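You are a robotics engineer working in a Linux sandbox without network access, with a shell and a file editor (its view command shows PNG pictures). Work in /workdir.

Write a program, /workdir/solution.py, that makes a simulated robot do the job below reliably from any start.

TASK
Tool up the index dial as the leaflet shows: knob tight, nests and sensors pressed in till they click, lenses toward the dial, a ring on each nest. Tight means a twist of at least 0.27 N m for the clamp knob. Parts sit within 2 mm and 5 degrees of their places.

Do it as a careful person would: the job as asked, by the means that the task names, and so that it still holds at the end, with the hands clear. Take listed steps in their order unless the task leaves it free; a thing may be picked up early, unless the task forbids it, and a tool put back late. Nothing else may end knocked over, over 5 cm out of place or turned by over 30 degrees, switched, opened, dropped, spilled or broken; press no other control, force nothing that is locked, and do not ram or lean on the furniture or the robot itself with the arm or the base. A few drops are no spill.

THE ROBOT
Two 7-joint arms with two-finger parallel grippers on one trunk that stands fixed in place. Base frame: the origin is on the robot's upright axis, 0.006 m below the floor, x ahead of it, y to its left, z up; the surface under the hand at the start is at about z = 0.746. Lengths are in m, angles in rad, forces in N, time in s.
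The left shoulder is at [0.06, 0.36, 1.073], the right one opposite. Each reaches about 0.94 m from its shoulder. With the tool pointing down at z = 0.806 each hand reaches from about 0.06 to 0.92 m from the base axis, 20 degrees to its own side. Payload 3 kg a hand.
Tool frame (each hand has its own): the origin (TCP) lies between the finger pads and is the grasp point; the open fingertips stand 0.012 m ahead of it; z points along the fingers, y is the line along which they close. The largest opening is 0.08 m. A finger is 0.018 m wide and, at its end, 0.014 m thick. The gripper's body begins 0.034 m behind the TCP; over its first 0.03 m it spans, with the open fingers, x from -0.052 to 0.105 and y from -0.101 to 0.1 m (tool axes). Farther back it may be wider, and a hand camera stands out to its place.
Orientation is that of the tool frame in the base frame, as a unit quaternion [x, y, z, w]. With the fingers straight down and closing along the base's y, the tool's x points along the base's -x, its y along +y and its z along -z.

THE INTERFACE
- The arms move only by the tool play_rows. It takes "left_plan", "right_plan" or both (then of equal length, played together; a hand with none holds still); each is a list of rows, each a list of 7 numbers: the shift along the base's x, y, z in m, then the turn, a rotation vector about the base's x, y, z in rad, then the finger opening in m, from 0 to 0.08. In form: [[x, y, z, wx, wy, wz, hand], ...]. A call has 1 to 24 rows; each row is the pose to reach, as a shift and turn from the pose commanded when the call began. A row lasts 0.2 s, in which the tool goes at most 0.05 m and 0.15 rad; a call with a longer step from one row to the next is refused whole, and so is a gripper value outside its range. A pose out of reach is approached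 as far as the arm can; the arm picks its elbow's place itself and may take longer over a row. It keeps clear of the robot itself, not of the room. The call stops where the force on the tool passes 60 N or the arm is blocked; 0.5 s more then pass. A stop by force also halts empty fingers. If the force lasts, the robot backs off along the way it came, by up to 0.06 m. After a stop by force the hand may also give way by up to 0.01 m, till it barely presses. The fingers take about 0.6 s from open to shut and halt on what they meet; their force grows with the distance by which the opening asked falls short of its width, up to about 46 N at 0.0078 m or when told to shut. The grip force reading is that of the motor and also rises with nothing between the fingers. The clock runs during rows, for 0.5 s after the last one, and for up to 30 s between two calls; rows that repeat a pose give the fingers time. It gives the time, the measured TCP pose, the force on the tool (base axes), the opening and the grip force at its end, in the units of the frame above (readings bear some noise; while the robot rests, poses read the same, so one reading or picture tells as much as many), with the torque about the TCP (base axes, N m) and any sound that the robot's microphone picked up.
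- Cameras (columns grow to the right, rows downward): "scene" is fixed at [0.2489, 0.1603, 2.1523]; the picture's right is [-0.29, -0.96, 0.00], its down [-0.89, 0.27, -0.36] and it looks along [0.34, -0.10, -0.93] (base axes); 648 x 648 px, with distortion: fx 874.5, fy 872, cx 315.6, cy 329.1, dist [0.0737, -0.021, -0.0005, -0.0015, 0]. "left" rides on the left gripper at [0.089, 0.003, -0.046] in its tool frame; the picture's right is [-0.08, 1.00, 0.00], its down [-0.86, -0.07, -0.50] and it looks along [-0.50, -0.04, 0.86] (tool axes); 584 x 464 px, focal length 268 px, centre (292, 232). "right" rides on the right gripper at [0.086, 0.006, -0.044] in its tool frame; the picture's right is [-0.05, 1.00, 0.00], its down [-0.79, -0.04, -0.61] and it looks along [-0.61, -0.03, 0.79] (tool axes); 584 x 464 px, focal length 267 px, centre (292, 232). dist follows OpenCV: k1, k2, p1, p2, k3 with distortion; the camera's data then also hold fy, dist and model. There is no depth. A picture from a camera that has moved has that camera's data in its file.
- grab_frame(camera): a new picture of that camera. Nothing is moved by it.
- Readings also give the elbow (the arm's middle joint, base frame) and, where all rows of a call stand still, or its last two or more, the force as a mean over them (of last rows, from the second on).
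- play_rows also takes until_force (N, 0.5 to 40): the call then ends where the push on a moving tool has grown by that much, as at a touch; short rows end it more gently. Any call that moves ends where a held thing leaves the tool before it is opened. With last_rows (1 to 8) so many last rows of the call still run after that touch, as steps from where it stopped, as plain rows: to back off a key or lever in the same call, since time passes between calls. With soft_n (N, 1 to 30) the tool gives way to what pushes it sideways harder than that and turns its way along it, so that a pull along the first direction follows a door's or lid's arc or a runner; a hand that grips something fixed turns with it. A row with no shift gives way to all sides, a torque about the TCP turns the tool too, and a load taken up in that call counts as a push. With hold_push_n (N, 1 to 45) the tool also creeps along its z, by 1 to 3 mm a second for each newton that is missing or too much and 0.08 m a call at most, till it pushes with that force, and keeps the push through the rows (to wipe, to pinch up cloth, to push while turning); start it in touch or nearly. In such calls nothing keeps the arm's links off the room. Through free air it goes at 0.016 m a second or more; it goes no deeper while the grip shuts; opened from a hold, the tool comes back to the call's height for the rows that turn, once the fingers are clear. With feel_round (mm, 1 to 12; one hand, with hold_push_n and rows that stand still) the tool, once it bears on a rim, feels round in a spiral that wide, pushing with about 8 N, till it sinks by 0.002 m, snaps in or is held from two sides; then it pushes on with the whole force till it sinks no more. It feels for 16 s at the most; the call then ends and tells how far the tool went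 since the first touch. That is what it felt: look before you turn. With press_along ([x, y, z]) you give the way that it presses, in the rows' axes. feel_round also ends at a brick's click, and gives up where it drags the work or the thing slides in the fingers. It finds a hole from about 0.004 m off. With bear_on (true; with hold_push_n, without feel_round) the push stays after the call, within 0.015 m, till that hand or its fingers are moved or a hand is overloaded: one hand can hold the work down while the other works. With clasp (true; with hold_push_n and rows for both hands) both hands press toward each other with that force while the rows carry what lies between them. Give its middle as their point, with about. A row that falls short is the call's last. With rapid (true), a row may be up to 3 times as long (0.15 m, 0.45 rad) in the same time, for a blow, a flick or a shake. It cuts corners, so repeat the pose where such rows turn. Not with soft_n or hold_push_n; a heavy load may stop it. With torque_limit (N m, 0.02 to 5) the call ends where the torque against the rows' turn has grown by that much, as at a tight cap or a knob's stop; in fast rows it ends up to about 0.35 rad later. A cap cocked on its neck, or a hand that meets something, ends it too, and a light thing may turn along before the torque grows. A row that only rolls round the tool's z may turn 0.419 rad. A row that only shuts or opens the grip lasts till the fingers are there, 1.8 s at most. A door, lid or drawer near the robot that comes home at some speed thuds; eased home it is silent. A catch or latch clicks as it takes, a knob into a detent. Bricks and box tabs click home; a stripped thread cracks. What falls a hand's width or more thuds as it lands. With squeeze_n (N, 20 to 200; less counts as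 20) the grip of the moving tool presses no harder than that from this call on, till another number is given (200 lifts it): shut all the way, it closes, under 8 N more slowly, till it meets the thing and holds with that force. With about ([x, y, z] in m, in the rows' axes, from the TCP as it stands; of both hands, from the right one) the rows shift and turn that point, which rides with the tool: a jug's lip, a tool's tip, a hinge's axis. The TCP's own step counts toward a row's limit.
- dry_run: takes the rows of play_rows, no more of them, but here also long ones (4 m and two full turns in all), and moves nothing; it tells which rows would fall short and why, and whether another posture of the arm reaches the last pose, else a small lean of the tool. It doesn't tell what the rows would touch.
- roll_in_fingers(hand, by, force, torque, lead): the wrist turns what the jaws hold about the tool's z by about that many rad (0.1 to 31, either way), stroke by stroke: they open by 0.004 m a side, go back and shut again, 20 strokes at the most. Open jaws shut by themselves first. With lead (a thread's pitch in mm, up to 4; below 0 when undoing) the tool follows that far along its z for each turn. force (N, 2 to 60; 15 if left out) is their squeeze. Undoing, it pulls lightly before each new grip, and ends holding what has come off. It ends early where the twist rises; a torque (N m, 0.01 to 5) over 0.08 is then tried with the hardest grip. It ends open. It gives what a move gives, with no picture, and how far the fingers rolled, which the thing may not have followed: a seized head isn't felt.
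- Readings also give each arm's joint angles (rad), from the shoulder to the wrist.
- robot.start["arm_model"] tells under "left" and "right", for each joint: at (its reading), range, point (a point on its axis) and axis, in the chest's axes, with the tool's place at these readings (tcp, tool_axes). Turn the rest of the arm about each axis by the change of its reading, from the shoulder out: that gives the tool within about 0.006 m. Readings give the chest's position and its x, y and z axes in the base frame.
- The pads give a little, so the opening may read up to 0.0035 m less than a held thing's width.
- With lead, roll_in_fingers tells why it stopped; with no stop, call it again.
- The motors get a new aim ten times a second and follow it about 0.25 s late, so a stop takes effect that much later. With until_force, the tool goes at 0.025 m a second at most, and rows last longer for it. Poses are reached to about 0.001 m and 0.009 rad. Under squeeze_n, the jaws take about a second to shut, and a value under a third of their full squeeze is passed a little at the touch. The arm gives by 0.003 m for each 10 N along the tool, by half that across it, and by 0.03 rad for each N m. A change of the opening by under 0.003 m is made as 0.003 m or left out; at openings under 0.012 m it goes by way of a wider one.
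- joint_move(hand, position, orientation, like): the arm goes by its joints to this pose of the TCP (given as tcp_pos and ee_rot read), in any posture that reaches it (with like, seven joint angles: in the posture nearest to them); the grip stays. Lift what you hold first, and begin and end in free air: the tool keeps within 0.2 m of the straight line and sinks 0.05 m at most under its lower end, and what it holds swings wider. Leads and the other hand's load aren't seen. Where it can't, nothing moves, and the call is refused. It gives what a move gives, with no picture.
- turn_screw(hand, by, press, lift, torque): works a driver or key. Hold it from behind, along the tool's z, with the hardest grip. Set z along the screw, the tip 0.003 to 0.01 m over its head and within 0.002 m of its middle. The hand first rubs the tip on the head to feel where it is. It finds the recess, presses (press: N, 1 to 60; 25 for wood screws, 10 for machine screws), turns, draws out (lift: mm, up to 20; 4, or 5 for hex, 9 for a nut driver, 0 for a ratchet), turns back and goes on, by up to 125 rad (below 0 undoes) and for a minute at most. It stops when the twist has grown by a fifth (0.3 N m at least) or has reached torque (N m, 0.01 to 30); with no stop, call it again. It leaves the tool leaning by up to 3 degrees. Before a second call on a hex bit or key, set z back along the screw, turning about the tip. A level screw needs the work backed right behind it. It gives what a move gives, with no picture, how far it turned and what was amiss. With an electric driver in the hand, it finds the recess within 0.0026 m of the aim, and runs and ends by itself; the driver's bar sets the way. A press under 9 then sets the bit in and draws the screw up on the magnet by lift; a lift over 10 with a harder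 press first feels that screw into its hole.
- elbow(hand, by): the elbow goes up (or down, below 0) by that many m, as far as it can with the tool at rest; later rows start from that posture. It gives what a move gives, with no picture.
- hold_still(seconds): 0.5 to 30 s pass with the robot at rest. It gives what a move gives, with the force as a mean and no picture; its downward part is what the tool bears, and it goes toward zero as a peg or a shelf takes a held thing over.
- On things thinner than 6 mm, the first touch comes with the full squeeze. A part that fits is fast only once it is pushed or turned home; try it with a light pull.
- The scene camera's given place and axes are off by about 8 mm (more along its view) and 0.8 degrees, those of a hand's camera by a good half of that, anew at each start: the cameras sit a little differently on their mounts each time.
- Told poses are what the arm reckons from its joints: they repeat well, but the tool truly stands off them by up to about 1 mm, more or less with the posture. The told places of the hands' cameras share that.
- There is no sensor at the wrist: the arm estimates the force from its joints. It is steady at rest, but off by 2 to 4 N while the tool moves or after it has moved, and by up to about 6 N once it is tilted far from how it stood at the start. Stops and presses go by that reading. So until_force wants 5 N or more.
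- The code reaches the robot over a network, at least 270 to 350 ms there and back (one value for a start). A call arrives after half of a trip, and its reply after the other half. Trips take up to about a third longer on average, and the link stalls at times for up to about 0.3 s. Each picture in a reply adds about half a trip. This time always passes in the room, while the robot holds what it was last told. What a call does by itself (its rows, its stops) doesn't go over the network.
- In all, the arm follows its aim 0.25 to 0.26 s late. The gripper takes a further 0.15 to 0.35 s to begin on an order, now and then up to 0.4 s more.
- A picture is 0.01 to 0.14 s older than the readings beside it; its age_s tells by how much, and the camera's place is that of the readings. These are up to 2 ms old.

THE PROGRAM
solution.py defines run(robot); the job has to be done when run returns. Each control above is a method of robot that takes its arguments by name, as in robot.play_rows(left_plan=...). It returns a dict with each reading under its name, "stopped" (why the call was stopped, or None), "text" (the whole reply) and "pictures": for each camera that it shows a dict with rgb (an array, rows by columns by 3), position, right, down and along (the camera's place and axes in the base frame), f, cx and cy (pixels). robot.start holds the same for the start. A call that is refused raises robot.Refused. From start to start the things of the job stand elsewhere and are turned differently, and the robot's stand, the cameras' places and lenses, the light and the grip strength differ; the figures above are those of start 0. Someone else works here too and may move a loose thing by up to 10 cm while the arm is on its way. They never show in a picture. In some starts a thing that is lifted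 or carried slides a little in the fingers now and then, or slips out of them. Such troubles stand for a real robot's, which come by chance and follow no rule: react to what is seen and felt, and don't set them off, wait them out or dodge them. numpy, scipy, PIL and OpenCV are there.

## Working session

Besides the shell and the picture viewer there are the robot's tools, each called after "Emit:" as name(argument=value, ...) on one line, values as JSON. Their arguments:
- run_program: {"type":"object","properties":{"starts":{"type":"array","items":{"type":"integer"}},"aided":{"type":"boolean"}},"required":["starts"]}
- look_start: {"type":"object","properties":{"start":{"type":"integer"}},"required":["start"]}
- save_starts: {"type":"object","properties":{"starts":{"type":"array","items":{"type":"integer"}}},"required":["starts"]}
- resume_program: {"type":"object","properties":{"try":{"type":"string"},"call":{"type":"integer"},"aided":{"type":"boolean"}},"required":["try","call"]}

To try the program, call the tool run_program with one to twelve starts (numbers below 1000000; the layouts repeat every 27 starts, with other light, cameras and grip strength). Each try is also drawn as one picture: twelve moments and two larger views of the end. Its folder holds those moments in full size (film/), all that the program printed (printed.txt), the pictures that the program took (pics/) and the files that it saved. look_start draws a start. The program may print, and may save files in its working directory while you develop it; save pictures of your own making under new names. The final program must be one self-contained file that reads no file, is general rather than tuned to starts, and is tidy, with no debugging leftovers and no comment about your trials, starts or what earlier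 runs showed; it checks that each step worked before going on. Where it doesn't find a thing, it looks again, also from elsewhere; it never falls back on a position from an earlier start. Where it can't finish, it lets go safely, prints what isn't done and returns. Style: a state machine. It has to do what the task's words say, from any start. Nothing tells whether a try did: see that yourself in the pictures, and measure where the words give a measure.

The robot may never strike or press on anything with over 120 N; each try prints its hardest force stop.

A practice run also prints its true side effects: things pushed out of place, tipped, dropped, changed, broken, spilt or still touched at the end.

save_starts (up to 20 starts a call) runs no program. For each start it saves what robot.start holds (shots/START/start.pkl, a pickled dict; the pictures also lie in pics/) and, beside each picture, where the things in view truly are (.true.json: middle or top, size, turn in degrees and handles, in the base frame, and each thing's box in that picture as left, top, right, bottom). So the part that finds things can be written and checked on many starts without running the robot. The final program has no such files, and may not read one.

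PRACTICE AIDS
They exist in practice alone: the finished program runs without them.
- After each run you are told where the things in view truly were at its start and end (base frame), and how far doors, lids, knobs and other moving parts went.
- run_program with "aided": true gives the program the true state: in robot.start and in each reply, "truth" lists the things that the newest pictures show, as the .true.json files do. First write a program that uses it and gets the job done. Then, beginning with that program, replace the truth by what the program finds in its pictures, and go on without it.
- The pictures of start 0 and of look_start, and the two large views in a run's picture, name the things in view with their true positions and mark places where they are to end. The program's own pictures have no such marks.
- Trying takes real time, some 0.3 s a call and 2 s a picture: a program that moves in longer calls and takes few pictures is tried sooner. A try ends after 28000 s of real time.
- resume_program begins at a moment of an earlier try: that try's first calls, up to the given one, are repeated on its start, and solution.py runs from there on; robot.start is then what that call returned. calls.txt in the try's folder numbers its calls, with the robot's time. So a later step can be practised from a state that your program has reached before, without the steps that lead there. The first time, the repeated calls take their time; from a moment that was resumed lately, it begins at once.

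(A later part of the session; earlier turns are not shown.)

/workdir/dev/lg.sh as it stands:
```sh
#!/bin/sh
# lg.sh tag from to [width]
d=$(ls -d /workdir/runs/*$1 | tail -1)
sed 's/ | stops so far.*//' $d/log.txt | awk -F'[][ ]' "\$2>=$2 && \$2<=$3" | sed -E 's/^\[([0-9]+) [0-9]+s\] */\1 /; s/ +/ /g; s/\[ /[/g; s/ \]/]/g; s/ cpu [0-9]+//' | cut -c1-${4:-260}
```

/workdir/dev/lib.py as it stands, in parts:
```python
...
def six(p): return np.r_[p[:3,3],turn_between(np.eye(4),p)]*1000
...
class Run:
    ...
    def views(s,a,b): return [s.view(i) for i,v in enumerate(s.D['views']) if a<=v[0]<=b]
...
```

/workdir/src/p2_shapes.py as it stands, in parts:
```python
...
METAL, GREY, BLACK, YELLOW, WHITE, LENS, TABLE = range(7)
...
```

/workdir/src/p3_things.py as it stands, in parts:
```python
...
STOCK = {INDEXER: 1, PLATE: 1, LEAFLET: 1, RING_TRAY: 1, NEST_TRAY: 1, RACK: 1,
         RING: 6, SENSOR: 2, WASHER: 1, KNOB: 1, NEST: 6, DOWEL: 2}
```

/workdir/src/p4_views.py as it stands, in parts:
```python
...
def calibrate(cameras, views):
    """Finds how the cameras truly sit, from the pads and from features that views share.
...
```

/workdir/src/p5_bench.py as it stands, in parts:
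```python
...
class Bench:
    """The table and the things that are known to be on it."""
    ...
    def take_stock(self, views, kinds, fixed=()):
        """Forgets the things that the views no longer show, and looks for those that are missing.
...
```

```bash
cd /workdir && cat src/p4_views.py
```

```text
# ---------------------------------------------------------------------------
# Pictures of the hand cameras
# ---------------------------------------------------------------------------

SHADE_TINTS = np.zeros((7, 3))
SHADE_TINTS[[BLACK, YELLOW, WHITE]] = (-1, -1, -1), (1, 0.3, -1), (1, 1, 1)


def told_pose(picture):
    axes = np.c_[picture['right'], picture['down'], picture['along']]
    return pose_of(picture['position'], Rotation.from_matrix(axes).as_rotvec())


def sample(image, pixels):
    """The image's values at pixel positions of any layout."""
    flat = pixels.reshape(-1, 2).astype(np.float32)
    rows = np.resize(flat, (len(flat) // 256 + 1, 256, 2))
    values = cv2.remap(image, rows, None, cv2.INTER_LINEAR).reshape(-1, *image.shape[2:])
    return values[:len(flat)].reshape(pixels.shape[:-1] + image.shape[2:])


def ramp(values, zero, one):
    return np.clip((values - zero) / (one - zero), 0, 1)


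def in_sight(eye, points, things):
    """Which points none of the things hides from an eye."""
    shown = np.ones(len(points), bool)
    for thing in things:
        towards = thing.middle - eye
        along = unit(points - eye) @ towards
        near = shown & (towards @ towards - along ** 2 < thing.shape.radius ** 2)
        if near.any():
            back = inv(thing.pose)
            source, local = carry(back, eye), carry(back, points[near])
            shown[near] = ~thing.shape.hides(source, local + unit(source - local) * 2 * MM, 0.7 * MM)
    return shown


class Camera:
    """A hand camera: its told place on the tool, how far it sits off that, and its colour cast."""

    def __init__(self, tool, picture):
        self.mount = inv(tool) @ told_pose(picture)
        self.error = np.eye(4)
        self.gain, self.table_blue = np.ones(3), 0.4


class View:
    """One picture, with the place it was taken from."""

    def __init__(self, camera, picture, gap):
        self.camera, self.told = camera, told_pose(picture)
        self.pose = self.told @ camera.error
        self.focal = picture['f']
        self.centre = np.array([picture['cx'], picture['cy']]) - 0.5
        self.rgb = np.ascontiguousarray(picture['rgb'], np.uint8)
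        self.smooth = cv2.GaussianBlur(self.rgb.astype(np.float32), (0, 0), 0.7)
        self.hand = hand_in_picture(gap)

    @property
    def eye(self):
        return self.pose[:3, 3]

    @property
    def tool(self):
        return self.pose @ inv(self.camera.mount @ self.camera.error)

    def clear(self):
        """1 where the picture shows the room, 0 where it shows the hand."""
        height, width = self.rgb.shape[:2]
        pixels = np.stack(np.meshgrid(np.arange(2, width, 4), np.arange(2, height, 4)), -1)
        rays = np.dstack([(pixels - self.centre) / self.focal, np.ones(pixels.shape[:2])])
        lens = self.camera.mount @ self.camera.error
        hidden = self.hand.hides(lens[:3, 3], carry(lens, rays.reshape(-1, 3)), 2.5 * MM)
        return cv2.resize(np.float32(~hidden).reshape(pixels.shape[:2]), (width, height))

    def shades(self):
        """For each shade, how much each pixel looks like it (0 to 1)."""
        red, green, blue = np.log((self.smooth + 3) * self.camera.gain).transpose(2, 0, 1)
        light = (red + green + blue) / 3
        bluish = ramp((blue - red) / self.camera.table_blue, 0.35, 0.65)
        yellow = ramp(np.minimum(red, green) - blue, 0.2, 0.4)
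        black = ramp(light + 0.35 * bluish, 0, -0.3) * (1 - yellow)
        white = ramp(light, 0.15, 0.4) * (1 - yellow) * (1 - bluish)
        table = bluish * (1 - black)
        grey = (1 - bluish) * (1 - black) * (1 - yellow)
        return np.float32([1 - yellow, grey, black, yellow, white, 1 - yellow, table])

    def shade_at(self, points, shades):
        """How much the picture has the given shades where it shows these points."""
        height, width = self.rgb.shape[:2]
        pixels = np.clip(self.project(points), 0, [width - 1, height - 1])
        pixels[..., 1] += shades * height
        return sample(self.shades.reshape(-1, width), pixels)

    def depth(self, points):
        return (points - self.eye) @ self.pose[:3, 2]

    def project(self, points):
        local = (points - self.eye) @ self.pose[:3, :3]
        return local[..., :2] / np.maximum(local[..., 2:], 1e-3) * self.focal + self.centre

    def shows(self, points, others=()):
        """Which points are in the picture and not behind the fingers or other things."""
        framed = (abs(self.project(points) - self.centre) < self.centre - 4).all(1)
        hand = Thing(Kind('hand', self.hand), self.tool)
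        return framed & in_sight(self.eye, points, [hand, *others])

    def edges_of(self, thing, others):
        """A thing's edge points in this view: place, direction, way across and shade."""
        points, along, outward, shades = thing.shape.edges_seen(carry(inv(thing.pose), self.eye))
        axes = thing.pose[:3, :3]
        points, along = carry(thing.pose, points), along @ axes.T
        across = unit(np.cross(along, points - self.eye))
        across *= np.sign((across * (outward @ axes.T)).sum(1))[:, None]
        shown = self.shows(points, others)
        return points[shown], along[shown], across[shown], shades[shown]

    def match_edges(self, thing, others, reach, shift):
        """Looks across each edge point, moved by a shift, for the picture's edge.

        Gives the points, their ways across, how far off the picture's edges lie,
        how clear these are (0 to 1) and the scatter to be expected.
        """
        points, along, across, shades = self.edges_of(thing, others)
        if len(points) == 0:
            return points, across, *np.zeros((3, 0))
        pixels = self.project(points + shift)
        tangent = unit(self.project(points + shift + along * MM) - pixels)
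        normal = tangent[:, ::-1] * [1, -1]
        scale = ((self.project(points + shift + across * MM) - pixels) * normal).sum(1) / MM
        normal, scale = normal * np.sign(scale)[:, None], abs(scale)
        count = int(np.clip(reach * np.median(scale), 2, 25)) + 2
        steps = np.arange(-count, count + 1.0)
        strips = sample(self.smooth, pixels[:, None, None] + normal[:, None, None] * steps[:, None]
                        + tangent[:, None, None] * np.array([-1.0, 0, 1])[:, None, None])
        profile = strips.mean(1)
        slope = profile[:, 2:] - profile[:, :-2]
        strength = norm(slope, axis=2)
        peak, before, after = strength[:, 1:-1], strength[:, :-2], strength[:, 2:]
        offsets = steps[2:-2] + (after - before) / np.maximum(4 * peak - 2 * (before + after), 1e-6)
        askew = norm(strips[:, 2] - strips[:, 0], axis=2)[:, 2:-2]
        contrast = np.maximum(peak - askew, 0) / (8 + 0.1 * profile[:, 2:-2].mean(2))
        wrong_way = np.einsum('nsc,nc->ns', slope[:, 1:-1], SHADE_TINTS[shades]) > 0
        contrast *= np.where(wrong_way, 0.15, 1) * ((peak >= before) & (peak > after))
        merit = np.sqrt(contrast) * np.exp(-(steps[2:-2] / (count - 1)) ** 2)
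        best = np.arange(len(points)), merit.argmax(1)
        clarity = contrast[best] ** 2 / (1 + contrast[best] ** 2)
        offsets = np.where(clarity > 0, offsets[best], 0) / scale
        return points, across, offsets, clarity, np.hypot(0.5 / scale, 0.3 * MM)


def fit_poses(freedoms, views, others, reaches=(4, 3, 2, 1.2), frame=np.eye(4)):
    """Moves things so that their edges lie on those in the views.

    Freedoms tell for each thing how far it may well be off along (mm) and about (degrees)
    a frame's axes, reaches how far (mm) each round looks. The first view's place is taken as
    told, the others may be a little off. Gives each thing's share of edge points found.
    """
    things = list(freedoms)
    firsts = [(thing.pose, thing.middle) for thing in things]
    spreads = np.r_[(np.array(list(freedoms.values())) * np.repeat([MM, DEG], 3)).ravel(),
                    np.zeros(3), np.full(3 * len(views) - 3, 0.6 * MM)]
    axes = np.kron(np.eye(len(spreads) // 3), frame[:3, :3])
    prior = axes / (spreads + 1e-6) ** 2 @ axes.T
    shifts = np.zeros((len(views), 3))
    for reach in np.array(reaches) * MM:
        found = []
        for (i, thing), (j, view) in itertools.product(enumerate(things), enumerate(views)):
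            points, across, *match = view.match_edges(
                thing, others + things[:i] + things[i + 1:], reach, shifts[j])
            slopes = np.zeros((len(points), len(spreads) // 3, 3))
            slopes[:, 2 * i] = slopes[:, 2 * len(things) + j] = across
            slopes[:, 2 * i + 1] = np.cross(points - thing.middle, across)
            found.append((np.full(len(points), i), slopes.reshape(-1, len(spreads)), *match))
        owners, slopes, offsets, clarity, scatter = map(np.concatenate, zip(*found))
        gone = np.r_[np.ravel([(thing.middle - middle, turn_between(pose, thing.pose))
                               for thing, (pose, middle) in zip(things, firsts)]), shifts.ravel()]
        step = np.zeros(len(spreads))
        for width in (0.8, 0.5, 0.3, 0.2):
            misses = (offsets - slopes @ step) / np.hypot(width * reach, scatter)
            weighted = slopes.T * (0.1 * clarity / scatter ** 2 / (1 + misses ** 2) ** 2)
            step = np.linalg.solve(weighted @ slopes + prior, weighted @ offsets - prior @ gone)
        for thing, (shift, turn) in zip(things, step[:6 * len(things)].reshape(-1, 2, 3)):
            thing.pose = pose_of(thing.middle + shift, turn) @ shifted(thing.pose, -thing.middle)
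        shifts += step[6 * len(things):].reshape(-1, 3)
    support = clarity * np.exp(-((offsets - slopes @ step) / scatter) ** 2 / 4)
    return [support[owners == i].sum() / ((owners == i).sum() + 5) for i in range(len(things))]


def fit_pose(thing, views, others, freedom, *more, **options):
    return fit_poses({thing: freedom}, views, others, *more, **options)[0] if views else 0.0


def tcp_seen_by(camera, views):
    """Where the TCP lies in a camera's frame, from the open pads in its views."""
    own = [view for view in views if view.camera is camera]
    blend = copy.copy(own[0])
    blend.smooth = np.mean([view.smooth for view in own], axis=0)
    blend.pose, blend.hand = camera.mount @ camera.error, Shape(PALM)
    pads = Thing(PADS, np.eye(4))
    fit_pose(pads, [blend], [], (3, 3, 3, 0, 0, 0), (2.5, 1.5, 1))
    return carry(inv(blend.pose), pads.pose[:3, 3])


def calibrate(cameras, views):
    """Finds how the cameras truly sit, from the pads and from features that views share.

    Gives the places of these features.
    """
    finder, matcher = cv2.SIFT_create(1200, contrastThreshold=0.015), cv2.BFMatcher()
    rays, looks = [], []
    for view in views:
        marks, look = finder.detectAndCompute(cv2.cvtColor(view.rgb, cv2.COLOR_RGB2GRAY), None)
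        pixels = np.array([mark.pt for mark in marks]) - 0.25
        rays.append(np.c_[(pixels - view.centre) / view.focal, np.ones(len(marks))])
        looks.append(np.sqrt(look / look.sum(1, keepdims=True)))
    matches = [((i, j), (rays[i][best.queryIdx], rays[j][best.trainIdx]))
               for i, j in itertools.combinations(range(len(views)), 2)
               if norm(views[i].eye - views[j].eye) > 0.03
               for best, second in matcher.knnMatch(looks[i], looks[j], k=2)
               if best.distance < 0.7 * second.distance]
    pairs, sights = map(np.array, zip(*matches))
    focal = np.mean([view.focal for view in views])

    def sight_lines(errors):
        for camera, error in zip(cameras, errors.reshape(-1, 2, 3)):
            camera.error = pose_of(*error)
        for view in views:
            view.pose = view.told @ view.camera.error
        poses = np.array([view.pose for view in views])[pairs]
        axes = poses[..., :3, :3]
        return poses[..., :3, 3], np.einsum('npij,npj->npi', axes, sights), axes

    def misses(errors):
        eyes, lines, axes = sight_lines(errors)
        planes = np.cross((eyes[:, 1] - eyes[:, 0])[:, None], lines[:, ::-1])
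        slopes = np.einsum('npi,npij->npj', planes, axes[..., :2])
        return focal * (planes[:, 0] * lines[:, 0]).sum(1) / norm(slopes, axis=(1, 2))

    def all_misses(errors):
        feature_misses = misses(errors)
        pad_misses = [carry(c.mount @ c.error, tcp) / MM for c, tcp in zip(cameras, tcps)]
        return np.r_[feature_misses, np.repeat(pad_misses, 60), errors * 30]

    errors, tcps = np.zeros(6 * len(cameras)), []
    for limit, scatter in ((15, 4), (8, 1.5), (4, 0.5)):
        keep = (abs(misses(errors)) < limit) & (norm(sights[:, 0] - sights[:, 1], axis=1) > 0.015)
        pairs, sights = pairs[keep], sights[keep]
        errors = least_squares(all_misses, errors, loss='cauchy', f_scale=scatter, x_scale=0.01).x
        eyes, lines, _ = sight_lines(errors)
        tcps = [tcp_seen_by(camera, views) for camera in cameras if scatter < 2]
    crossing = np.cross(lines[:, 0], lines[:, 1])
    depths = (np.cross(eyes[:, 1] - eyes[:, 0], lines[:, 1]) * crossing).sum(1)
    depths /= (crossing ** 2).sum(1)
    good = (abs(misses(errors)) < 1) & (norm(crossing, axis=1) > 0.15) & (depths > 0)
    return (eyes[:, 0] + lines[:, 0] * depths[:, None])[good]
```

```bash
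cd /workdir/dev && cat t13.py; cat > t39.py <<'E'
from lib import *
import resource
def rss(t): print(t,resource.getrusage(0).ru_maxrss//1024,'MB',flush=True)
rss('import')
R=Run('018_start83');rss('run')
V=R.views(0,50)[:16];rss('views')
C=list(R.C.values())
calibrate(C,V);rss('cal')
B=Bench(C,V[:12]);rss('bench')
B.take_stock(V[:12],[k for k in STOCK if k.shade==METAL]);rss('large')
B.take_stock(V,STOCK);rss('small');print(len(B.things))
E
python t39.py
```

```text
from lib import *
from multiprocessing import Pool
cv2.setNumThreads(1)
A=pickle.load(open('../data/all.pkl','rb'))
def f(s):
    V,B,T=bench(s);V=[v for v in V if v.tag!='hover'];t0=time.time();r=f'{s}';ims=[];log=[];loc=B.locate
    B.locate=lambda *a:(log.append(loc(*a)),log[-1])[1]
    for k,n in((RING,6),(SENSOR,2),(WASHER,1),(KNOB,1),(NEST,6),(DOWEL,2)):
        log.clear();B.find_small(k,V)
        good=[q for q,t in log if t in B.things];bad=[0]+[q for q,t in log if t not in B.things and q and stands_alone(t,B.things)]
        r+=f' | {k.name[0]} {min(good+[1]):.2f} #{len(log)-len(good)} ({max(bad):.2f})'+'!'*(len(good)<n)
    err=[(min([norm(t.middle-Thing(KN[n],p).middle) for t in B.things if t.kind is KN[n]]+[1])*1000,n) for n,p in A[s]]
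    return r+' e %.1f %s'%max(err)+f' {time.time()-t0:.0f}s'
for r in Pool(2).map(f,eval(sys.argv[1]),1): print(r)
import 118 MB
run 124 MB
views 211 MB
cal 275 MB
bench 357 MB
large 390 MB
small 425 MB
24
```

```bash
cd /workdir && sh dev/lg.sh 018_start81 40 160 230 | grep -v elbow
```

```text
43 stock 24 z 0.7461
43 == choose
43 == study sensor
57 == choose sensor
57 == drag sensor
57 !! TROUBLE Trouble('there is no way to move the sensor')
57 == recover sensor
59 == search sensor
70 stock 24 z 0.7461
70 == choose
70 == study sensor
76 == choose sensor
76 == drag sensor
78 feel_to True lag [-0.2 0.2 -0.] F [0.2 0.7 -1.6] gap 80.0
81 feel_to False lag [-0. 0.3 0.2] F [0. 1.5 -0.5] gap 80.0
82 == search sensor
91 stock 24 z 0.7461
91 == choose
91 sensor at [848.8 -90.3 753.5] tilt 90: right put_down w27 c0.6 tcp [11.4 0.7 36.] lean 25,25 open 47 to [714.1 -364. 754.1]
91 == pick sensor
95 confirm_part sensor v[30] share 0.80 col 0.95 moved [-0.1 -0.3 0.] [-0. 0. 0.5] est-true [-0.4 -0.6 -0.4] tilt 90.0/90
97 feel_to False lag [-0.1 0.2 -0.2] F [0.1 0.7 -1.4] gap 47.0
98 confirm_part sensor v[31] share 0.78 col 0.94 moved [-0.1 0.1 -0.] [0. 0. -0.1] est-true [-0.4 -0.6 -0.5] tilt 90.0/90
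99 grip lag [-0.1 0.2 0.4] F [0.8 1.5 -0.8] gap 23.2
100 feel_to False lag [-0.3 -0.1 -0.4] F [-0.2 1.9 -1.5] gap 23.2
101 == put_down sensor
104 refit_load sensor v[32] share 0.19 col 0.86 moved [-0.2 0. -0.1] [-0. -0. 0.] est-true [1.6 -1.1 -0.3] tilt 90.2/90
104 load best off plan [2.4 7.6] est-true [0.5 0.7 -0.4] tilt 90.0/90
104 == look_at_load sensor
107 >> play_rows left hand out of reach, approached as far as the arm can: row 5 (row 5: the arm would meet the other arm; short by 0.032 m and 0.052 rad)
108 !! TROUBLE OutOfReach('a pose is out of the reach of the left arm')
108 == recover sensor
110 == look_at_load sensor
113 >> play_rows left hand out of reach, approached as far as the arm can: row 4 (row 4: the arm would meet the other arm; short by 0.03 m and 0.052 rad)
114 !! TROUBLE OutOfReach('a pose is out of the reach of the left arm')
114 == recover sensor
116 == look_at_load sensor
118 >> play_rows left hand out of reach, approached as far as the arm can: row 4 (row 4: the arm would meet the other arm; short by 0.032 m and 0.052 rad)
119 !! TROUBLE OutOfReach('a pose is out of the reach of the left arm')
119 == recover sensor
121 == look_at_load sensor
123 >> play_rows left hand out of reach, approached as far as the arm can: row 4 (row 4: the arm would meet the other arm; short by 0.029 m and 0.052 rad)
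124 !! TROUBLE OutOfReach('a pose is out of the reach of the left arm')
124 == recover sensor
126 == look_at_load sensor
128 >> play_rows left hand out of reach, approached as far as the arm can: row 4 (row 4: the arm would meet the other arm; short by 0.032 m and 0.052 rad)
129 !! TROUBLE OutOfReach('a pose is out of the reach of the left arm')
129 == recover sensor
131 == look_at_load sensor
133 >> play_rows left hand out of reach, approached as far as the arm can: row 4 (row 4: the arm would meet the other arm; short by 0.03 m and 0.052 rad)
134 !! TROUBLE OutOfReach('a pose is out of the reach of the left arm')
134 == recover sensor
136 == look_at_load sensor
138 >> play_rows left hand out of reach, approached as far as the arm can: row 4 (row 4: the arm would meet the other arm; short by 0.029 m and 0.052 rad)
139 !! TROUBLE OutOfReach('a pose is out of the reach of the left arm')
139 == recover sensor
141 == look_at_load sensor
143 >> play_rows left hand out of reach, approached as far as the arm can: row 4 (row 4: the arm would meet the other arm; short by 0.03 m and 0.052 rad)
144 !! TROUBLE OutOfReach('a pose is out of the reach of the left arm')
144 == recover sensor
146 == look_at_load sensor
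148 >> play_rows left hand out of reach, approached as far as the arm can: row 4 (row 4: the arm would meet the other arm; short by 0.03 m and 0.052 rad)
149 !! TROUBLE OutOfReach('a pose is out of the reach of the left arm')
149 == finish sensor
151 == put_down sensor
153 refit_load sensor v[42] share 0.17 col 0.85 moved [-0.1 -0.2 -0.1] [-0. 0. 0.] est-true [1.6 -1.3 0.1] tilt 90.1/90
153 load best off plan [1.8 6.1] est-true [0.7 -0. -0.7] tilt 90.7/90
154 feel_to True lag [-0.1 0.2 0.] F [4. 2.9 1.4] gap 23.2
157 end
```

```bash
cd /workdir/dev && cat > t40.py <<'E'
from lib import *
R=Run('018_start81')
for q in R.D['snaps']:
    if 100<q[0]<150 and q[1]!='recover':
        print(q[0],q[1],[ (six(p)[:3].round(), (p[:3,2]).round(2), (p[:3,0]).round(2)) for p,g,l in q[5]], [ (six(f[-1])[:3].round(),f[-1][:3,2].round(2)) for f in q[6] if f])
E
python t40.py; ls ../runs/018_start81/film
```

```text
101 put_down [(array([ 220.,  620., 1103.]), array([-0.,  0., -1.]), array([-1.,  0.,  0.])), (array([860., -98., 820.]), array([ 0.39, -0.15, -0.91]), array([ 0.81, -0.41,  0.42]))] []
104 look_at_load [(array([ 220.,  620., 1103.]), array([-0.,  0., -1.]), array([-1.,  0.,  0.])), (array([ 682., -382.,  791.]), array([-0.32, -0.28, -0.91]), array([-0.75, -0.52,  0.42]))] []
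110 look_at_load [(array([591., -78., 922.]), array([ 0.11, -0.46, -0.88]), array([-0.37,  0.81, -0.47])), (array([ 683., -382.,  790.]), array([-0.32, -0.28, -0.91]), array([-0.75, -0.52,  0.42]))] [(array([ 662., -213.,  889.]), array([ 0.13, -0.54, -0.83]))]
116 look_at_load [(array([591., -80., 923.]), array([ 0.11, -0.46, -0.88]), array([-0.37,  0.8 , -0.47])), (array([ 682., -381.,  791.]), array([-0.32, -0.28, -0.91]), array([-0.75, -0.52,  0.42]))] [(array([ 662., -213.,  888.]), array([ 0.13, -0.54, -0.83]))]
121 look_at_load [(array([592., -79., 923.]), array([ 0.11, -0.46, -0.88]), array([-0.36,  0.81, -0.47])), (array([ 682., -381.,  790.]), array([-0.32, -0.28, -0.91]), array([-0.75, -0.52,  0.42]))] [(array([ 662., -212.,  889.]), array([ 0.13, -0.54, -0.83]))]
126 look_at_load [(array([591., -79., 923.]), array([ 0.11, -0.46, -0.88]), array([-0.37,  0.8 , -0.47])), (array([ 682., -382.,  790.]), array([-0.32, -0.28, -0.91]), array([-0.75, -0.52,  0.42]))] [(array([ 662., -212.,  889.]), array([ 0.13, -0.54, -0.83]))]
131 look_at_load [(array([592., -79., 923.]), array([ 0.11, -0.46, -0.88]), array([-0.37,  0.8 , -0.47])), (array([ 682., -381.,  790.]), array([-0.32, -0.28, -0.91]), array([-0.75, -0.52,  0.42]))] [(array([ 662., -213.,  889.]), array([ 0.13, -0.54, -0.83]))]
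136 look_at_load [(array([592., -79., 922.]), array([ 0.11, -0.46, -0.88]), array([-0.37,  0.81, -0.47])), (array([ 682., -382.,  791.]), array([-0.32, -0.28, -0.91]), array([-0.75, -0.52,  0.42]))] [(array([ 662., -212.,  889.]), array([ 0.13, -0.54, -0.83]))]
141 look_at_load [(array([592., -79., 923.]), array([ 0.11, -0.46, -0.88]), array([-0.37,  0.8 , -0.47])), (array([ 682., -381.,  790.]), array([-0.32, -0.28, -0.91]), array([-0.75, -0.52,  0.42]))] [(array([ 662., -213.,  889.]), array([ 0.13, -0.54, -0.83]))]
146 look_at_load [(array([591., -80., 924.]), array([ 0.11, -0.46, -0.88]), array([-0.37,  0.8 , -0.47])), (array([ 682., -381.,  790.]), array([-0.32, -0.28, -0.91]), array([-0.75, -0.52,  0.42]))] [(array([ 662., -212.,  889.]), array([ 0.13, -0.54, -0.83]))]
149 finish [(array([591., -79., 923.]), array([ 0.11, -0.46, -0.88]), array([-0.36,  0.81, -0.47])), (array([ 682., -381.,  790.]), array([-0.32, -0.28, -0.91]), array([-0.75, -0.52,  0.42]))] [(array([ 662., -212.,  889.]), array([ 0.13, -0.54, -0.83]))]
00_0s.png
01_20s.png
02_40s.png
03_52s.png
04_89s.png
05_138s.png
06_164s.png
07_227s.png
08_310s.png
09_345s.png
10_408s.png
11_468s.png
```

View /workdir/runs/018_start81/film.png

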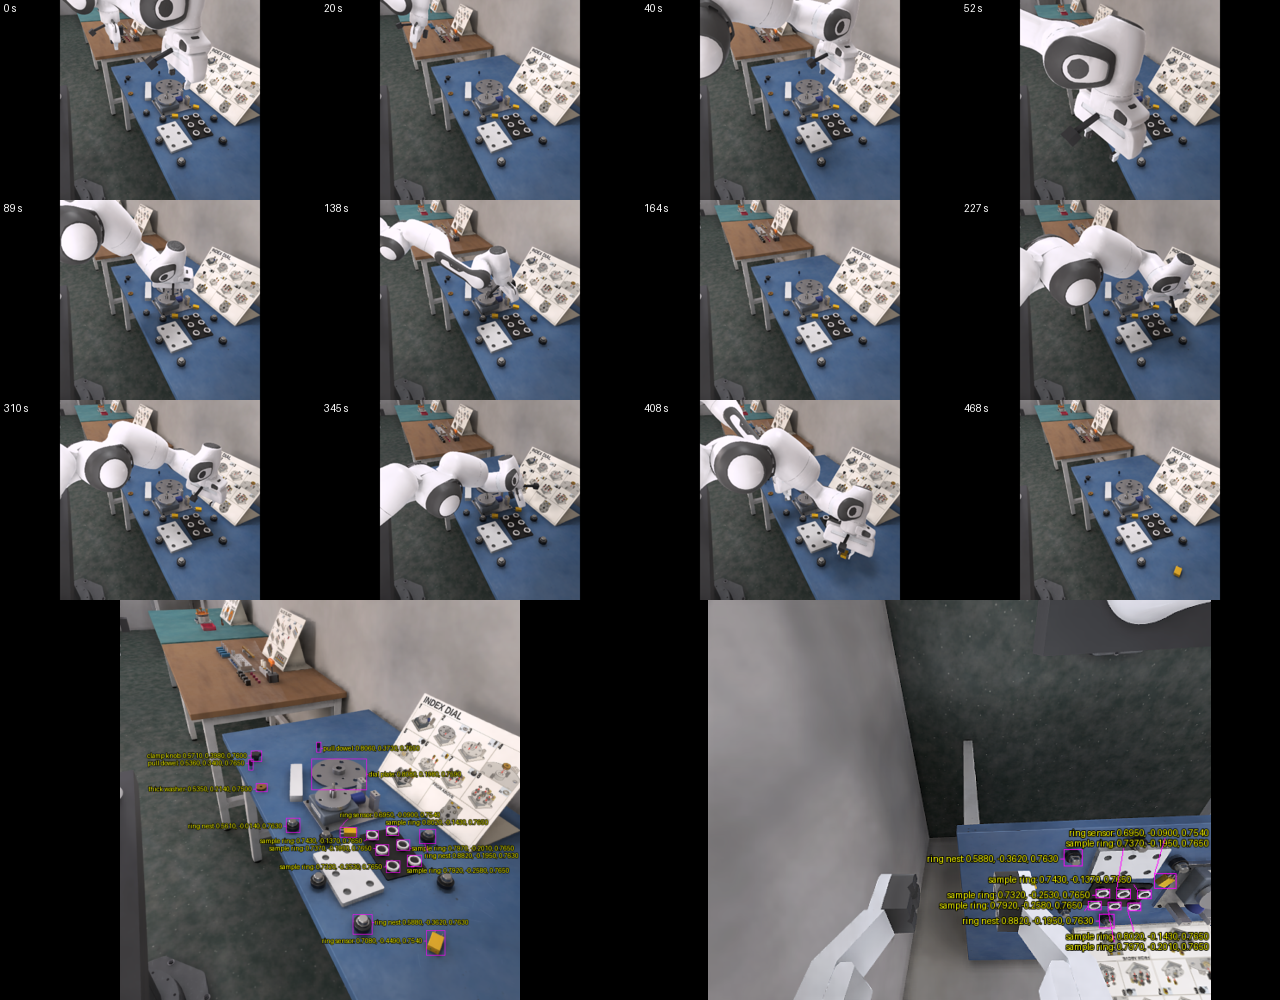

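```bash
cd /workdir && sh dev/lg.sh 018_start93 0 720 200 | grep -v elbow | grep -E "==|stock|TROUBLE| at |>>|push_down" | head -70
```

```text
0 == survey
66 stock 23 z 0.747
66 == survey
132 stock 23 z 0.7468
132 == survey
204 stock 23 z 0.7467
204 == choose
204 nest at [501.2 305.8 763.4] tilt 0: right put_down w38 c0.0 tcp [-0. -0.8 16.4] lean 15,15 open 58 to [725. 15. 746.7]
204 == pick nest
215 == put_down nest
223 == choose nest
223 nest at [690.4 293.4 764.3] tilt 30: left put_down w38 c0.0 tcp [0.8 -0. 16.4] lean 15,15 open 58 to [530. 735. 746.7]
223 == pick nest
235 == put_down nest
243 == choose nest
243 dial plate at [506. 546.1 759.5] tilt 0: left insert w44 c0.1 tcp [1.1 -1.1 22.8] lean 15,15 open 64 to [606.5 359.8 810.7]
243 == pick dial plate
248 >> play_rows stopped in row 19 (left hand): the force on the tool passed its limit at 60 N (the readings are from after the stop); the commanded pose is now the measured one
253 == insert dial plate
260 push_down rel [-0.2 0.8 -1.1] lag [-0.1 -0. -0.2] F [0.6 -0.6 -1.3] gap 43.3 33.7(0,-0,8) 33.5(2,5,13) 33.3(1,-1,-1)
262 == check dial plate
270 == choose
270 dowel at [479. 694.8 765.8] tilt 0: left insert w14 c0.1 tcp [0. 0. 33.] lean 0,0 open 34 to [637.9 384.7 800.7]
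270 == pick dowel
279 == insert dowel
286 push_down rel [-0.4 0.5 13.] lag [-0.5 0.1 0.] F [0.1 0.9 1.6] gap 12.9 49.2(0,1,10) 46.8(1,2,14) 46.8(0,1,2)
296 push_down rel [0. 0.1 -0.2] lag [-0. -0.3 0.1] F [1.4 1.2 1.5] gap 12.9 46.8(0,0,11) 46.7(-1,1,20) 44.4(3,2,23) 44.2(-1,2,31) 38.3(4,1,27) 37.8(-2,1,34) 33.6(5,1,33) 33.6(-1,0,41) 33.5(-2,0,45) 33
298 == press dowel
310 push_down rel [-0.7 0.1 49.8] lag [-0.1 0.1 -0.2] F [0. 0.9 1.5] gap 0.0 50.8(1,-0,9) 50.8(0,0,17) 50.7(0,-0,24) 50.7(-1,1,31) 50.7(-0,0,38) 50.7(-1,1,44) 50.7(-3,1,48) 50.7(-1,2,50) 50.5(0,1,2)
311 == check dowel
312 == choose
312 !! TROUBLE Trouble('no dowel was found')
312 == recover
314 == survey
333 !! TROUBLE Trouble('there is no clear way for the right arm')
333 == recover
335 == survey
404 stock 23 z 0.7467
404 == choose
404 !! TROUBLE Trouble('no dowel was found')
404 == recover
406 == survey
424 !! TROUBLE Trouble('there is no clear way for the right arm')
424 == recover
426 == survey
449 !! TROUBLE Trouble('there is no clear way for the right arm')
449 == recover
451 == survey
525 stock 23 z 0.7467
525 == choose
525 !! TROUBLE Trouble('no dowel was found')
525 == recover
527 == survey
544 !! TROUBLE Trouble('there is no clear way for the right arm')
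544 == recover
546 == survey
620 stock 23 z 0.7467
620 == choose
620 !! TROUBLE Trouble('no dowel was found')
620 == recover
622 == survey
667 stock 24 z 0.7467
667 == choose
667 == study dowel
674 == choose dowel
674 == drag dowel
674 !! TROUBLE Trouble('there is no way to move the dowel')
674 == recover dowel
676 == search dowel
693 stock 23 z 0.7467
```

```bash
cd /workdir && sh dev/lg.sh 018_start97 0 900 420 | grep -v elbow | awk '/== insert sensor/{c++} c>=1' | awk '/nest at/{exit} {print}' | head -90
```

```text
283 == insert sensor
288 refit_load sensor v[57] share 0.66 col 0.80 moved [-0.1 0. 0.1] [0.1 0.4 -0.] est-true [1.1 0. 0.2] tilt 0.4/0
288 load best off plan [0.2 0.4] est-true [1.1 0. 0.2] tilt 0.4/0
288 base_shift indexer v[57] share 0.69 col 0.00 moved [-0.1 -0.2 0.1] [-0. -0. 0.] 
290 feel_to True rel [0.3 -0. 1.4] lag [0.5 0.2 0.] F [-0.3 -2.2 -1.6] gap 23.1
295 >> play_rows heard: snap
296 push_down rel [0.8 0.1 0.2] lag [-0.6 -0.2 0.] F [-2.5 -2.1 0.6] gap 23.1 46.7(2,-1,6) 46.6(0,-2,14) 46.5(-0,-1,22) 46.4(-2,-1,29) 45.6(5,1,33) 45.6(-2,-2,1)
298 == check sensor
299 base_shift indexer v[58] share 0.65 col 0.00 moved [-0.3 -0.2 -0.3] [-0. 0. -0.1] 
299 is_seated sensor v[58] share 0.76 col 0.87 moved [0.1 0. 0.1] [0.2 -1.4 -0.] est-true [-0.1 -0.3 0.] tilt 1.4/0
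299 is_seated sensor v[58] share 0.72 col 0.85 moved [-0.9 0. -1.8] [0.2 -2.5 -0.1] est-true [-1.1 -0.3 2.1] tilt 2.5/0
299 is_seated sensor v[58] share 0.32 col 0.54 moved [-0.1 0. -0.2] [0. -0.2 0.] est-true [-0.3 -0.3 7.7] tilt 0.2/0
299 == choose
299 sensor at [582.9 -281.7 766.1] tilt 90: right hand_over w24 c0.6 tcp [9. -0. 17.] lean 0,47 open 44 to [650. 210.1 828.5]
299 == pick sensor
303 confirm_part sensor v[59] share 0.39 col 0.83 moved [0. -0.2 -0.] [0. -0. -0.6] est-true [-5.1 -8.9 0.1] tilt 90.0/90
305 feel_to False lag [-0.2 -0.3 0.] F [1.2 -1.9 -2.5] gap 44.1
306 confirm_part sensor v[60] share 0.39 col 0.79 moved [0.1 0.7 0.1] [0.1 -0. 0.1] est-true [-5. -8.2 0.2] tilt 89.9/90
307 grip lag [-0.4 -0.3 0.] F [1.3 -1.7 -2.3] gap 23.0
308 feel_to False lag [-0.1 0.2 0.] F [2.1 -0.5 -1.8] gap 23.0
309 == hand_over sensor
316 refit_load sensor v[61, 62] share 0.55 col 0.78 moved [-0.3 -0.4 0.1] [-0.5 -0.1 0.1] est-true [0.7 -6.7 -6.6] tilt 42.6/138
316 load best off plan [3.4 10.8] est-true [0.8 -9.4 -5.2] tilt 52.9/138
316 == choose sensor
316 sensor at [649.8 222.6 846.8] tilt 53: right hand_over w24 c0.0 tcp [4.5 0.2 15.8] lean -,53 open 0 to [649.7 208.6 830.]
316 == hand_over sensor
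323 refit_load sensor v[63, 64] share 0.38 col 0.79 moved [0. 0. 0.] [0.3 -0. -0.] est-true [0.1 -8.5 -5.4] tilt 47.6/143
323 load best off plan [3.3 11.2] est-true [-0. -7.1 -8.4] tilt 36.7/143
323 == choose sensor
323 sensor at [650. 226.9 841.6] tilt 37: right hand_over w24 c0.0 tcp [8.5 0.4 18.4] lean -,47 open 0 to [650. 210.1 828.5]
323 == hand_over sensor
331 refit_load sensor v[65, 66] share 0.53 col 0.81 moved [-0. 0.4 -0.3] [-0.4 -0. -0.] est-true [0.3 -8. -8.5] tilt 42.6/137
331 load best off plan [2.9 11.3] est-true [0.3 -10.5 -6.2] tilt 53.4/137
331 == choose sensor
331 sensor at [650.3 222.5 846.8] tilt 53: right hand_over w24 c0.0 tcp [4.8 0.3 17.3] lean -,53 open 0 to [649.8 208.6 830.]
331 == hand_over sensor
338 refit_load sensor v[67, 68] share 0.46 col 0.82 moved [-0.1 0.1 0.2] [0.4 -0. 0.] est-true [0.1 -8.9 -6.5] tilt 47.4/143
338 load best off plan [3. 11.3] est-true [-0.1 -7.1 -9.] tilt 36.5/143
338 == choose sensor
338 sensor at [649.9 226.9 843.] tilt 37: right hand_over w24 c0.0 tcp [8.5 0.6 19.] lean -,47 open 0 to [650. 210.1 828.5]
338 == hand_over sensor
345 refit_load sensor v[69, 70] share 0.55 col 0.80 moved [0. 0.1 -0.1] [-0.5 0. -0.] est-true [0.5 -8.2 -8.6] tilt 42.6/137
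345 load best off plan [3.1 11.8] est-true [0.4 -9.9 -5.9] tilt 53.9/137
345 == choose sensor
345 sensor at [650.4 223.1 847.1] tilt 54: right hand_over w24 c0.0 tcp [4.6 0.7 17.] lean -,53 open 0 to [649.9 208.6 830.1]
345 == hand_over sensor
352 refit_load sensor v[71, 72] share 0.41 col 0.81 moved [0.2 0.2 -0.1] [0.3 0.1 -0.1] est-true [-0.1 -8.8 -6.6] tilt 47.8/143
352 load best off plan [3.3 11.5] est-true [0.1 -6.9 -9.2] tilt 36.7/143
352 == choose sensor
352 sensor at [650.1 227.1 841.8] tilt 37: right hand_over w24 c0.0 tcp [8.7 0.4 19.] lean -,47 open 0 to [650.2 210.1 828.5]
352 == hand_over sensor
359 refit_load sensor v[73, 74] share 0.35 col 0.75 moved [-0.5 0.5 0.2] [-0.2 0. -0.] est-true [-0.1 -8.4 -8.] tilt 42.5/137
359 load best off plan [1.8 3.7] est-true [-0.2 -8.3 -6.8] tilt 46.1/137
361 feel_to False lag [-0.4 0.2 -0.] F [-1.7 -1. 2.9] gap 39.9
362 grip lag [-0.2 0.4 -0.1] F [-2.4 -1.2 2.2] gap 22.8
366 refit_load sensor v[75, 76] share 0.37 col 0.76 moved [0.3 -0. -0.2] [0.2 -0. 0.1] est-true [0. -7.3 -7.] tilt 45.9/138
366 load best off plan [0.6 0.2] est-true [0. -7.3 -7.] tilt 45.9/138
366 == choose sensor
366 sensor at [650. 224.7 846.] tilt 46: left insert w24 c0.0 tcp [-6.7 -0.4 48.7] lean -,45 open 0 to [788.7 -143.1 802.2]
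366 == insert sensor
373 refit_load sensor v[77] share 0.52 col 0.61 moved [-0.5 -0.1 -0.3] [0. 0.2 0.] est-true [-0.3 -0.5 -11.1] tilt 0.1/177
373 load best off plan [5.6 16.] est-true [-5.4 -0.4 -10.2] tilt 15.7/177
373 == look_at_load sensor
379 refit_load sensor v[78, 79, 80] share 0.33 col 0.62 moved [0.2 0.1 0.5] [-0. -0. -0.] est-true [0.4 -0.3 -9.3] tilt 0.2/177
379 load best off plan [0.6 0.] est-true [0.4 -0.3 -9.3] tilt 0.2/177
379 == choose sensor
379 sensor at [788.4 -143.3 846.7] tilt 0: left insert w24 c0.0 tcp [-6.9 -0.5 48.2] lean -,45 open 0 to [788.7 -143.1 802.2]
379 == insert sensor
382 base_shift indexer v[81] share 0.83 col 0.00 moved [-1. -0.1 -0.2] [0. 0. -0.2] 
384 feel_to True rel [-0.6 -0.7 0.2] lag [0.2 -0.4 0.] F [0.1 -1.8 4.1] gap 22.8
392 push_down rel [-3. 1.4 -0.4] lag [0.3 -0.1 0.1] F [0. -1.6 3.8] gap 22.8 50.8(-1,-1,13) 50.7(-2,0,22) 50.6(-4,0,31) 50.5(-2,1,37) 50.1(-6,4,44) 49.9(0,-2,46) 49.9(1,-2,46) 50.0(0,-2,4)
394 == press sensor
398 feel_to True rel [0.3 -0.3 68.2] lag [0.3 -0.3 0.] F [0.1 -2.2 2.5] gap 0.0
407 push_down rel [-1.9 2.5 66.3] lag [0.2 0.3 -0.8] F [-0.9 -0.4 1.7] gap 0.0 69.6(-2,-0,10) 69.5(-4,2,17) 69.5(-1,0,23) 69.4(-1,0,29) 69.4(-6,3,36) 69.2(2,-4,40) 69.3(-2,-1,46) 69.3(-5,2,51) 68.5(-1,-0,2)
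407 !! TROUBLE Trouble('the sensor did not go home')
407 == recover sensor
410 == search sensor
424 stock 24 z 0.7447
424 == choose
424 == resume sensor
424 == press sensor
428 feel_to True rel [0.6 0.2 66.8] lag [0.6 0.2 -0.] F [1.1 -0.9 -0.7] gap 0.0
442 push_down rel [1.5 -0.7 66.9] lag [0.6 0.1 0.4] F [0.7 0. -1.] gap 0.0 69.0(2,0,7) 68.9(1,-0,12) 68.8(4,-0,16) 68.8(-0,-0,21) 68.8(2,-0,25) 68.8(-1,-1,29) 68.8(-0,0,32) 68.8(-0,-2,35) 68.8(1,-0,37) 68.8(-1,-1,40) 68.7(-1,-2,44) 68.7(1,-1,45) 68.7(1,-1,45) 69.1(1,0,-1)
442 !! TROUBLE Trouble('the sensor did not go home')
442 == recover sensor
445 == search sensor
456 stock 24 z 0.7447
456 == choose
456 == resume sensor
456 == press sensor
```

```bash
cd /workdir && sh dev/lg.sh 018_start93 235 262 300; sed -n 243,252p runs/018_start93/calls.txt; cat src/p3_things.py
```

```text
235 == put_down nest
238 refit_load nest v[78] share 0.45 col 0.95 moved [0.1 0.1 -0.1] [0.2 0.1 0.] 
238 load best off plan [0.3 0.8] 
240 feel_to True lag [0.3 0.4 -0.] F [-0.8 0.7 0.2] gap 37.0
243 confirm_part nest v[79] share 0.58 col 0.95 moved [0.3 2. -0.] [-0. -0. 0.] 
243 == choose nest
243 dial plate at [506. 546.1 759.5] tilt 0: left insert w44 c0.1 tcp [1.1 -1.1 22.8] lean 15,15 open 64 to [606.5 359.8 810.7]
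243 == pick dial plate
246 confirm_part dial plate v[80] share 0.70 col 0.71 moved [-0. 0.2 -0.2] [-0. -0.2 0.] est-true [-1. 0.3 -0.7] tilt 0.2/0
248 >> play_rows stopped in row 19 (left hand): the force on the tool passed its limit at 60 N (the readings are from after the stop); the commanded pose is now the measured one
248 feel_to True lag [0. 0. 0.] F [0.1 0.4 0.1] gap 64.0
250 confirm_part dial plate v[81] share 0.65 col 0.67 moved [0.1 0.1 -0.1] [0.2 0.1 0.1] est-true [-0.9 0.4 -0.8] tilt 0.2/0
251 grip lag [-0.5 -0.1 0.] F [-1.9 0.3 2.1] gap 43.3
252 feel_to False lag [-0.6 0.5 -0.4] F [0.1 -0.5 -4.8] gap 43.3
253 == insert dial plate
255 refit_load dial plate v[82] share 0.56 col 0.78 moved [-0.2 0.1 -0.1] [-0.1 0.1 -0.] est-true [-0.3 0.6 -0.3] tilt 0.3/0
255 load best off plan [1. 0.3] est-true [-0.3 0.6 -0.3] tilt 0.3/0
255 base_shift indexer v[82] share 0.00 col 0.00 moved [0. 0. 0.] [0. 0. 0.] 
257 feel_to True rel [-0.1 0.4 -0.6] lag [0.1 0.4 0.] F [0.3 0.5 -2.] gap 43.3
260 push_down rel [-0.2 0.8 -1.1] lag [-0.1 -0. -0.2] F [0.6 -0.6 -1.3] gap 43.3 33.7(0,-0,8) 33.5(2,5,13) 33.3(1,-1,-1)
262 == check dial plate
243 643.3 s grab_frame
244 646.9 s play_rows
245 650.5 s play_rows
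246 650.8 s grab_frame
247 652.0 s play_rows
248 657.2 s play_rows
249 658.2 s play_rows
250 658.5 s grab_frame
251 660.6 s play_rows
252 662.4 s play_rows


# ---------------------------------------------------------------------------
# The hand, in the tool's frame
# ---------------------------------------------------------------------------

OPEN = 0.08
FINGERTIPS, PAD_END = 0.012, 0.0096
PALM = Prism(rectangle(41, 202), -105, -35)
BODY = Shape(
    PALM, Prism(np.array([(-31, -105), (31, -105), (19, -36), (-19, -36)]), -55, 55, turn=X * np.pi / 2),
    Prism(rectangle(24, 32, -41), -82, -46),  # plug
    Prism(circle(17.5, 91, -65), -13, 13, turn=X * np.pi / 2),  # camera, then its bracket
    Prism(np.array([(20, -110), (80, -76), (80, -63), (20, -85)]), -6, 6, turn=X * np.pi / 2),
    Prism(circle(46), -152, -105), Prism(rectangle(64, 180), -152, -105),  # wrist
    Prism(circle(70), -300, -152))
# The forearm's frame lies in the wrist, with x along the forearm and y to the side where it bulges.
FOREARM_SHAPE = Shape(Prism(circle(54), -56, 112, turn=-X * np.pi / 2),
                      Prism(circle(40), 112, 133, turn=-X * np.pi / 2),
                      Prism(rectangle(260, 170, -130, 30), -40, 40))


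@functools.lru_cache(None)
def hand_shape(gap, tips, *palm):
    prisms = list(palm)
    for outline, half_width in (([(-tips, 0), (6, 0), (6, 14.5), (-tips, 14.5)], 9),
                                ([(6, 7.5), (23, 17), (23, 26.5), (6, 16)], 10),
                                ([(22, 11), (40, 3), (40, 26.5), (22, 26.5)], 11)):
        outline = np.array(outline) + [0, gap / 2]
        for side in (outline, outline[::-1] * [1, -1]):
            prisms.append(Prism(side, -half_width, half_width, turn=Y * np.pi / 2))
    return Shape(*prisms)


def fingers_shape(gap):
    return hand_shape(round(gap / MM), FINGERTIPS / MM)


def hand_in_picture(gap):
    """What a hand's own camera sees of it."""
    return hand_shape(round(gap / MM), 10, PALM)


# ---------------------------------------------------------------------------
# The things of the job; each one's frame has its origin in the middle of its foot
# ---------------------------------------------------------------------------

def around(count, radius, first=0):
    """Places evenly spaced on a circle; the first one's angle is in degrees."""
    return [radius * heading((first + i * 360 / count) * DEG)[:2] for i in range(count)]


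def attitudes(tilts=(0,), yaws=(0,), rolls=(0,)):
    return [turn_by(Z, yaw * DEG) @ turn_by(Y, tilt * DEG) @ turn_by(Z, roll * DEG)
            for tilt in tilts for yaw in yaws for roll in rolls]


def spins(step, end=360):
    return attitudes(yaws=range(0, end, step))


@dataclass(eq=False)
class Hold:
    """Where a part may be pinched: how high up and how wide it is there (mm), from which sides."""
    height: float
    width: float
    sides: list
    cost: float = 0


@dataclass(eq=False)
class Kind:
    name: str
    shape: Shape
    lies: list = ()       # the attitudes it may be found in, the usual one first
    shade: int = METAL    # the shade that gives a small part away
    twins: list = ()      # turns that only its details tell apart
    holds: list = ()
    fits: list = ()       # the ways round in which it fits its seat
    rests: list = tuple(spins(30))  # the attitudes in which it may be put on the table
    is_round: bool = False
    either_way_up: bool = False
    most_lean: float = 46  # of the tool at the seat, in degrees
    entry: float = 0      # how far above its seat it begins to go in, in mm
    lead_in: float = 2.5  # how much farther it has to go to be surely in, in mm
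    push: float = 18      # the push that takes it home, in N
    pressed: bool = False

    def telling(self):
        """The points that have the shade which gives the part away."""
        return self.shape.skin[self.shape.skin_shades == self.shade, 0]


class Thing:
    def __init__(self, kind, pose):
        self.kind, self.shape, self.pose = kind, kind.shape, pose

    @property
    def middle(self):
        return carry(self.pose, self.shape.middle)

    @property
    def points(self):
        return carry(self.pose, self.shape.points)

    def distance(self, points):
        return self.shape.distance(carry(inv(self.pose), points))

    def at(self, pose):
        return Thing(self.kind, pose)


FLANGE = 64
POSTS = [(118, 38), (118, -38)]
DOWEL_HOLES = around(2, 40)
NEST_HOLES = around(6, 71.9, 30)
ALL_ROUND = range(0, 360, 30)

PADS = Kind('pads', Shape(*(Prism(rectangle(0.2, 9.1, 8.9, y), -5.7, 9.6, BLACK, 0)
                            for y in (-44.55, 44.55))))
INDEXER = Kind(
    'indexer',
    Shape(Prism(rectangle(195, 160, 36.5), 0, 10, bevel=0.5),
          Prism(rectangle(113, 110), 10, 48, bevel=3),
          Prism(circle(52), 52, FLANGE, bevel=0.5, holes=[(4, *place) for place in DOWEL_HOLES]),
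          Prism(circle(10), 64, 88), Prism(circle(3.8), 88, 110),
          Prism(circle(18, -31.5), 56, 101, turn=Y * np.pi / 2),
          *(Prism(rectangle(18, 28, x, y), 10, 67.5, METAL, 0.6, [(2.6, x, y - 7), (2.6, x, y + 7)])
            for x, y in POSTS),
          *(Prism(circle(4.8, x, y), 10, 14.5) for x in (-50, 122) for y in (-69, 69))),
    attitudes(yaws=range(-90, 91, 3)))
LEAFLET = Kind(
    'leaflet',
    Shape(Prism(np.array([(0, 0), (165, 0), (160, 261), (0, 5)]), -210, 210, turn=X * np.pi / 2)),
    attitudes(yaws=range(-90, 91, 2)))
RING_TRAY = Kind(
    'ring tray',
    Shape(Prism(rectangle(110, 166), 0, 6, BLACK),
          *(Prism(circle(13, x, y), 6, 16) for x in (-29, 29) for y in (-58, 0, 58))),
    spins(4, 180))
NEST_TRAY = Kind('nest tray', Shape(Prism(rectangle(110, 166), 0, 14.2, WHITE)), spins(4, 180))
RACK = Kind('rack', Shape(Prism(rectangle(40, 190), 0, 24.3, WHITE)),
            attitudes((0, 90), range(0, 180, 4)))
PLATE = Kind(
    'dial plate',
    Shape(Prism(circle(95), 0, 8, GREY, 0.5, [(4, *place) for place in DOWEL_HOLES]
                + [(8.1, *place) for place in NEST_HOLES]),
          Prism(circle(22), 8, 26, holes=[(10, 0, 0)])),
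    spins(5, 180), holds=[Hold(17, 44, spins(15))], fits=spins(180), most_lean=31,
    entry=46, lead_in=26)
DOWEL = Kind(
    'dowel', Shape(Prism(circle(3.9), 0, 18), Prism(circle(7), 18, 38, BLACK)),
    attitudes((0, 180)) + attitudes((45, 90, 135), ALL_ROUND), BLACK,
    holds=[Hold(27, 14, spins(15)), Hold(35, 14, spins(15), 0.5), Hold(17, 14, spins(15), 0.8)],
    fits=spins(15), is_round=True, entry=18, push=45, pressed=True)
WASHER = Kind(
    'washer', Shape(Prism(circle(17), 0, 8.8, YELLOW, 0.6, [(4.3, 0, 0)])),
    attitudes() + attitudes((35, 80), ALL_ROUND), YELLOW,
    holds=[Hold(4.6, 34, spins(15)), Hold(7, 34, spins(15), 0.5)],
    fits=spins(15), is_round=True, either_way_up=True, entry=20, lead_in=4)
KNOB = Kind(
    'knob',
    Shape(Prism(circle(8), 0, 16.6, BLACK), Prism(circle(17, lobes=2.5), 16.6, 28.5, BLACK, 0.7)),
    attitudes((0, 180), (0, 18, 36, 54)) + attitudes((55, 90, 140), ALL_ROUND, (36,)), BLACK,
    holds=[Hold(22, 38, spins(36)), Hold(7, 16, spins(18), 1)],
    fits=spins(15), most_lean=10, entry=10.5, lead_in=0.8, push=10)
SENSOR = Kind(
    'sensor',
    Shape(Prism(rectangle(15.6, 24), 10, 44, YELLOW),
          Prism(rectangle(20, 18, -31), -8, -7.7, LENS, 0, turn=Y * np.pi / 2),
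          Prism(circle(2.1, 0, -7), 0, 10, GREY), Prism(circle(2.1, 0, 7), 0, 10, GREY)),
    attitudes((90,), range(0, 180, 15), (0, 90, 180, 270)) + attitudes((180,), ALL_ROUND), YELLOW,
    twins=[pose_of(Z * 0.027, axis * np.pi) @ pose_of(-Z * 0.027) for axis in (X, Y, Z)],
    holds=[Hold(height, width, attitudes(yaws=yaws), cost + more)
           for height, cost in ((27, 0), (17, 0.1), (37, 0.1), (12, 0.6), (42, 0.6))
           for width, yaws, more in ((24, (0, 180), 0), (16, (90, 270), 0.2))]
    + [Hold(22, 44, attitudes((90,), (0,), (90, 270)), 1.5)],
    fits=attitudes(), rests=attitudes((90,), ALL_ROUND, (0, 90, 180, 270)),
    entry=10, lead_in=4, push=45, pressed=True)
NEST = Kind(
    'nest',
    Shape(Prism(circle(8), 0, 8), Prism(circle(18.9), 8, 19, BLACK), Prism(circle(13.5), 19, 24),
          Prism(circle(10.7), 24, 32.5, bevel=0), Prism(circle(9), 32.5, 34.4, bevel=0)),
    attitudes((0, 180)) + attitudes((35, 90, 120), ALL_ROUND), BLACK,
    holds=[Hold(13.5, 38, spins(15)), Hold(17, 38, spins(15), 0.3), Hold(29, 22, spins(15), 0.9)],
    fits=spins(15), is_round=True, entry=8, push=45, pressed=True)
RING = Kind(
    'ring', Shape(Prism(circle(16.1), 0, 7.2, WHITE, 1.2, [(10.7, 0, 0)])),
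    attitudes() + attitudes((35, 80), ALL_ROUND), WHITE,
    holds=[Hold(4.2, 32, spins(15)), Hold(6, 32, spins(15), 0.5)],
    fits=spins(15), is_round=True, either_way_up=True, entry=10.4, lead_in=4)

STOCK = {INDEXER: 1, PLATE: 1, LEAFLET: 1, RING_TRAY: 1, NEST_TRAY: 1, RACK: 1,
         RING: 6, SENSOR: 2, WASHER: 1, KNOB: 1, NEST: 6, DOWEL: 2}
```

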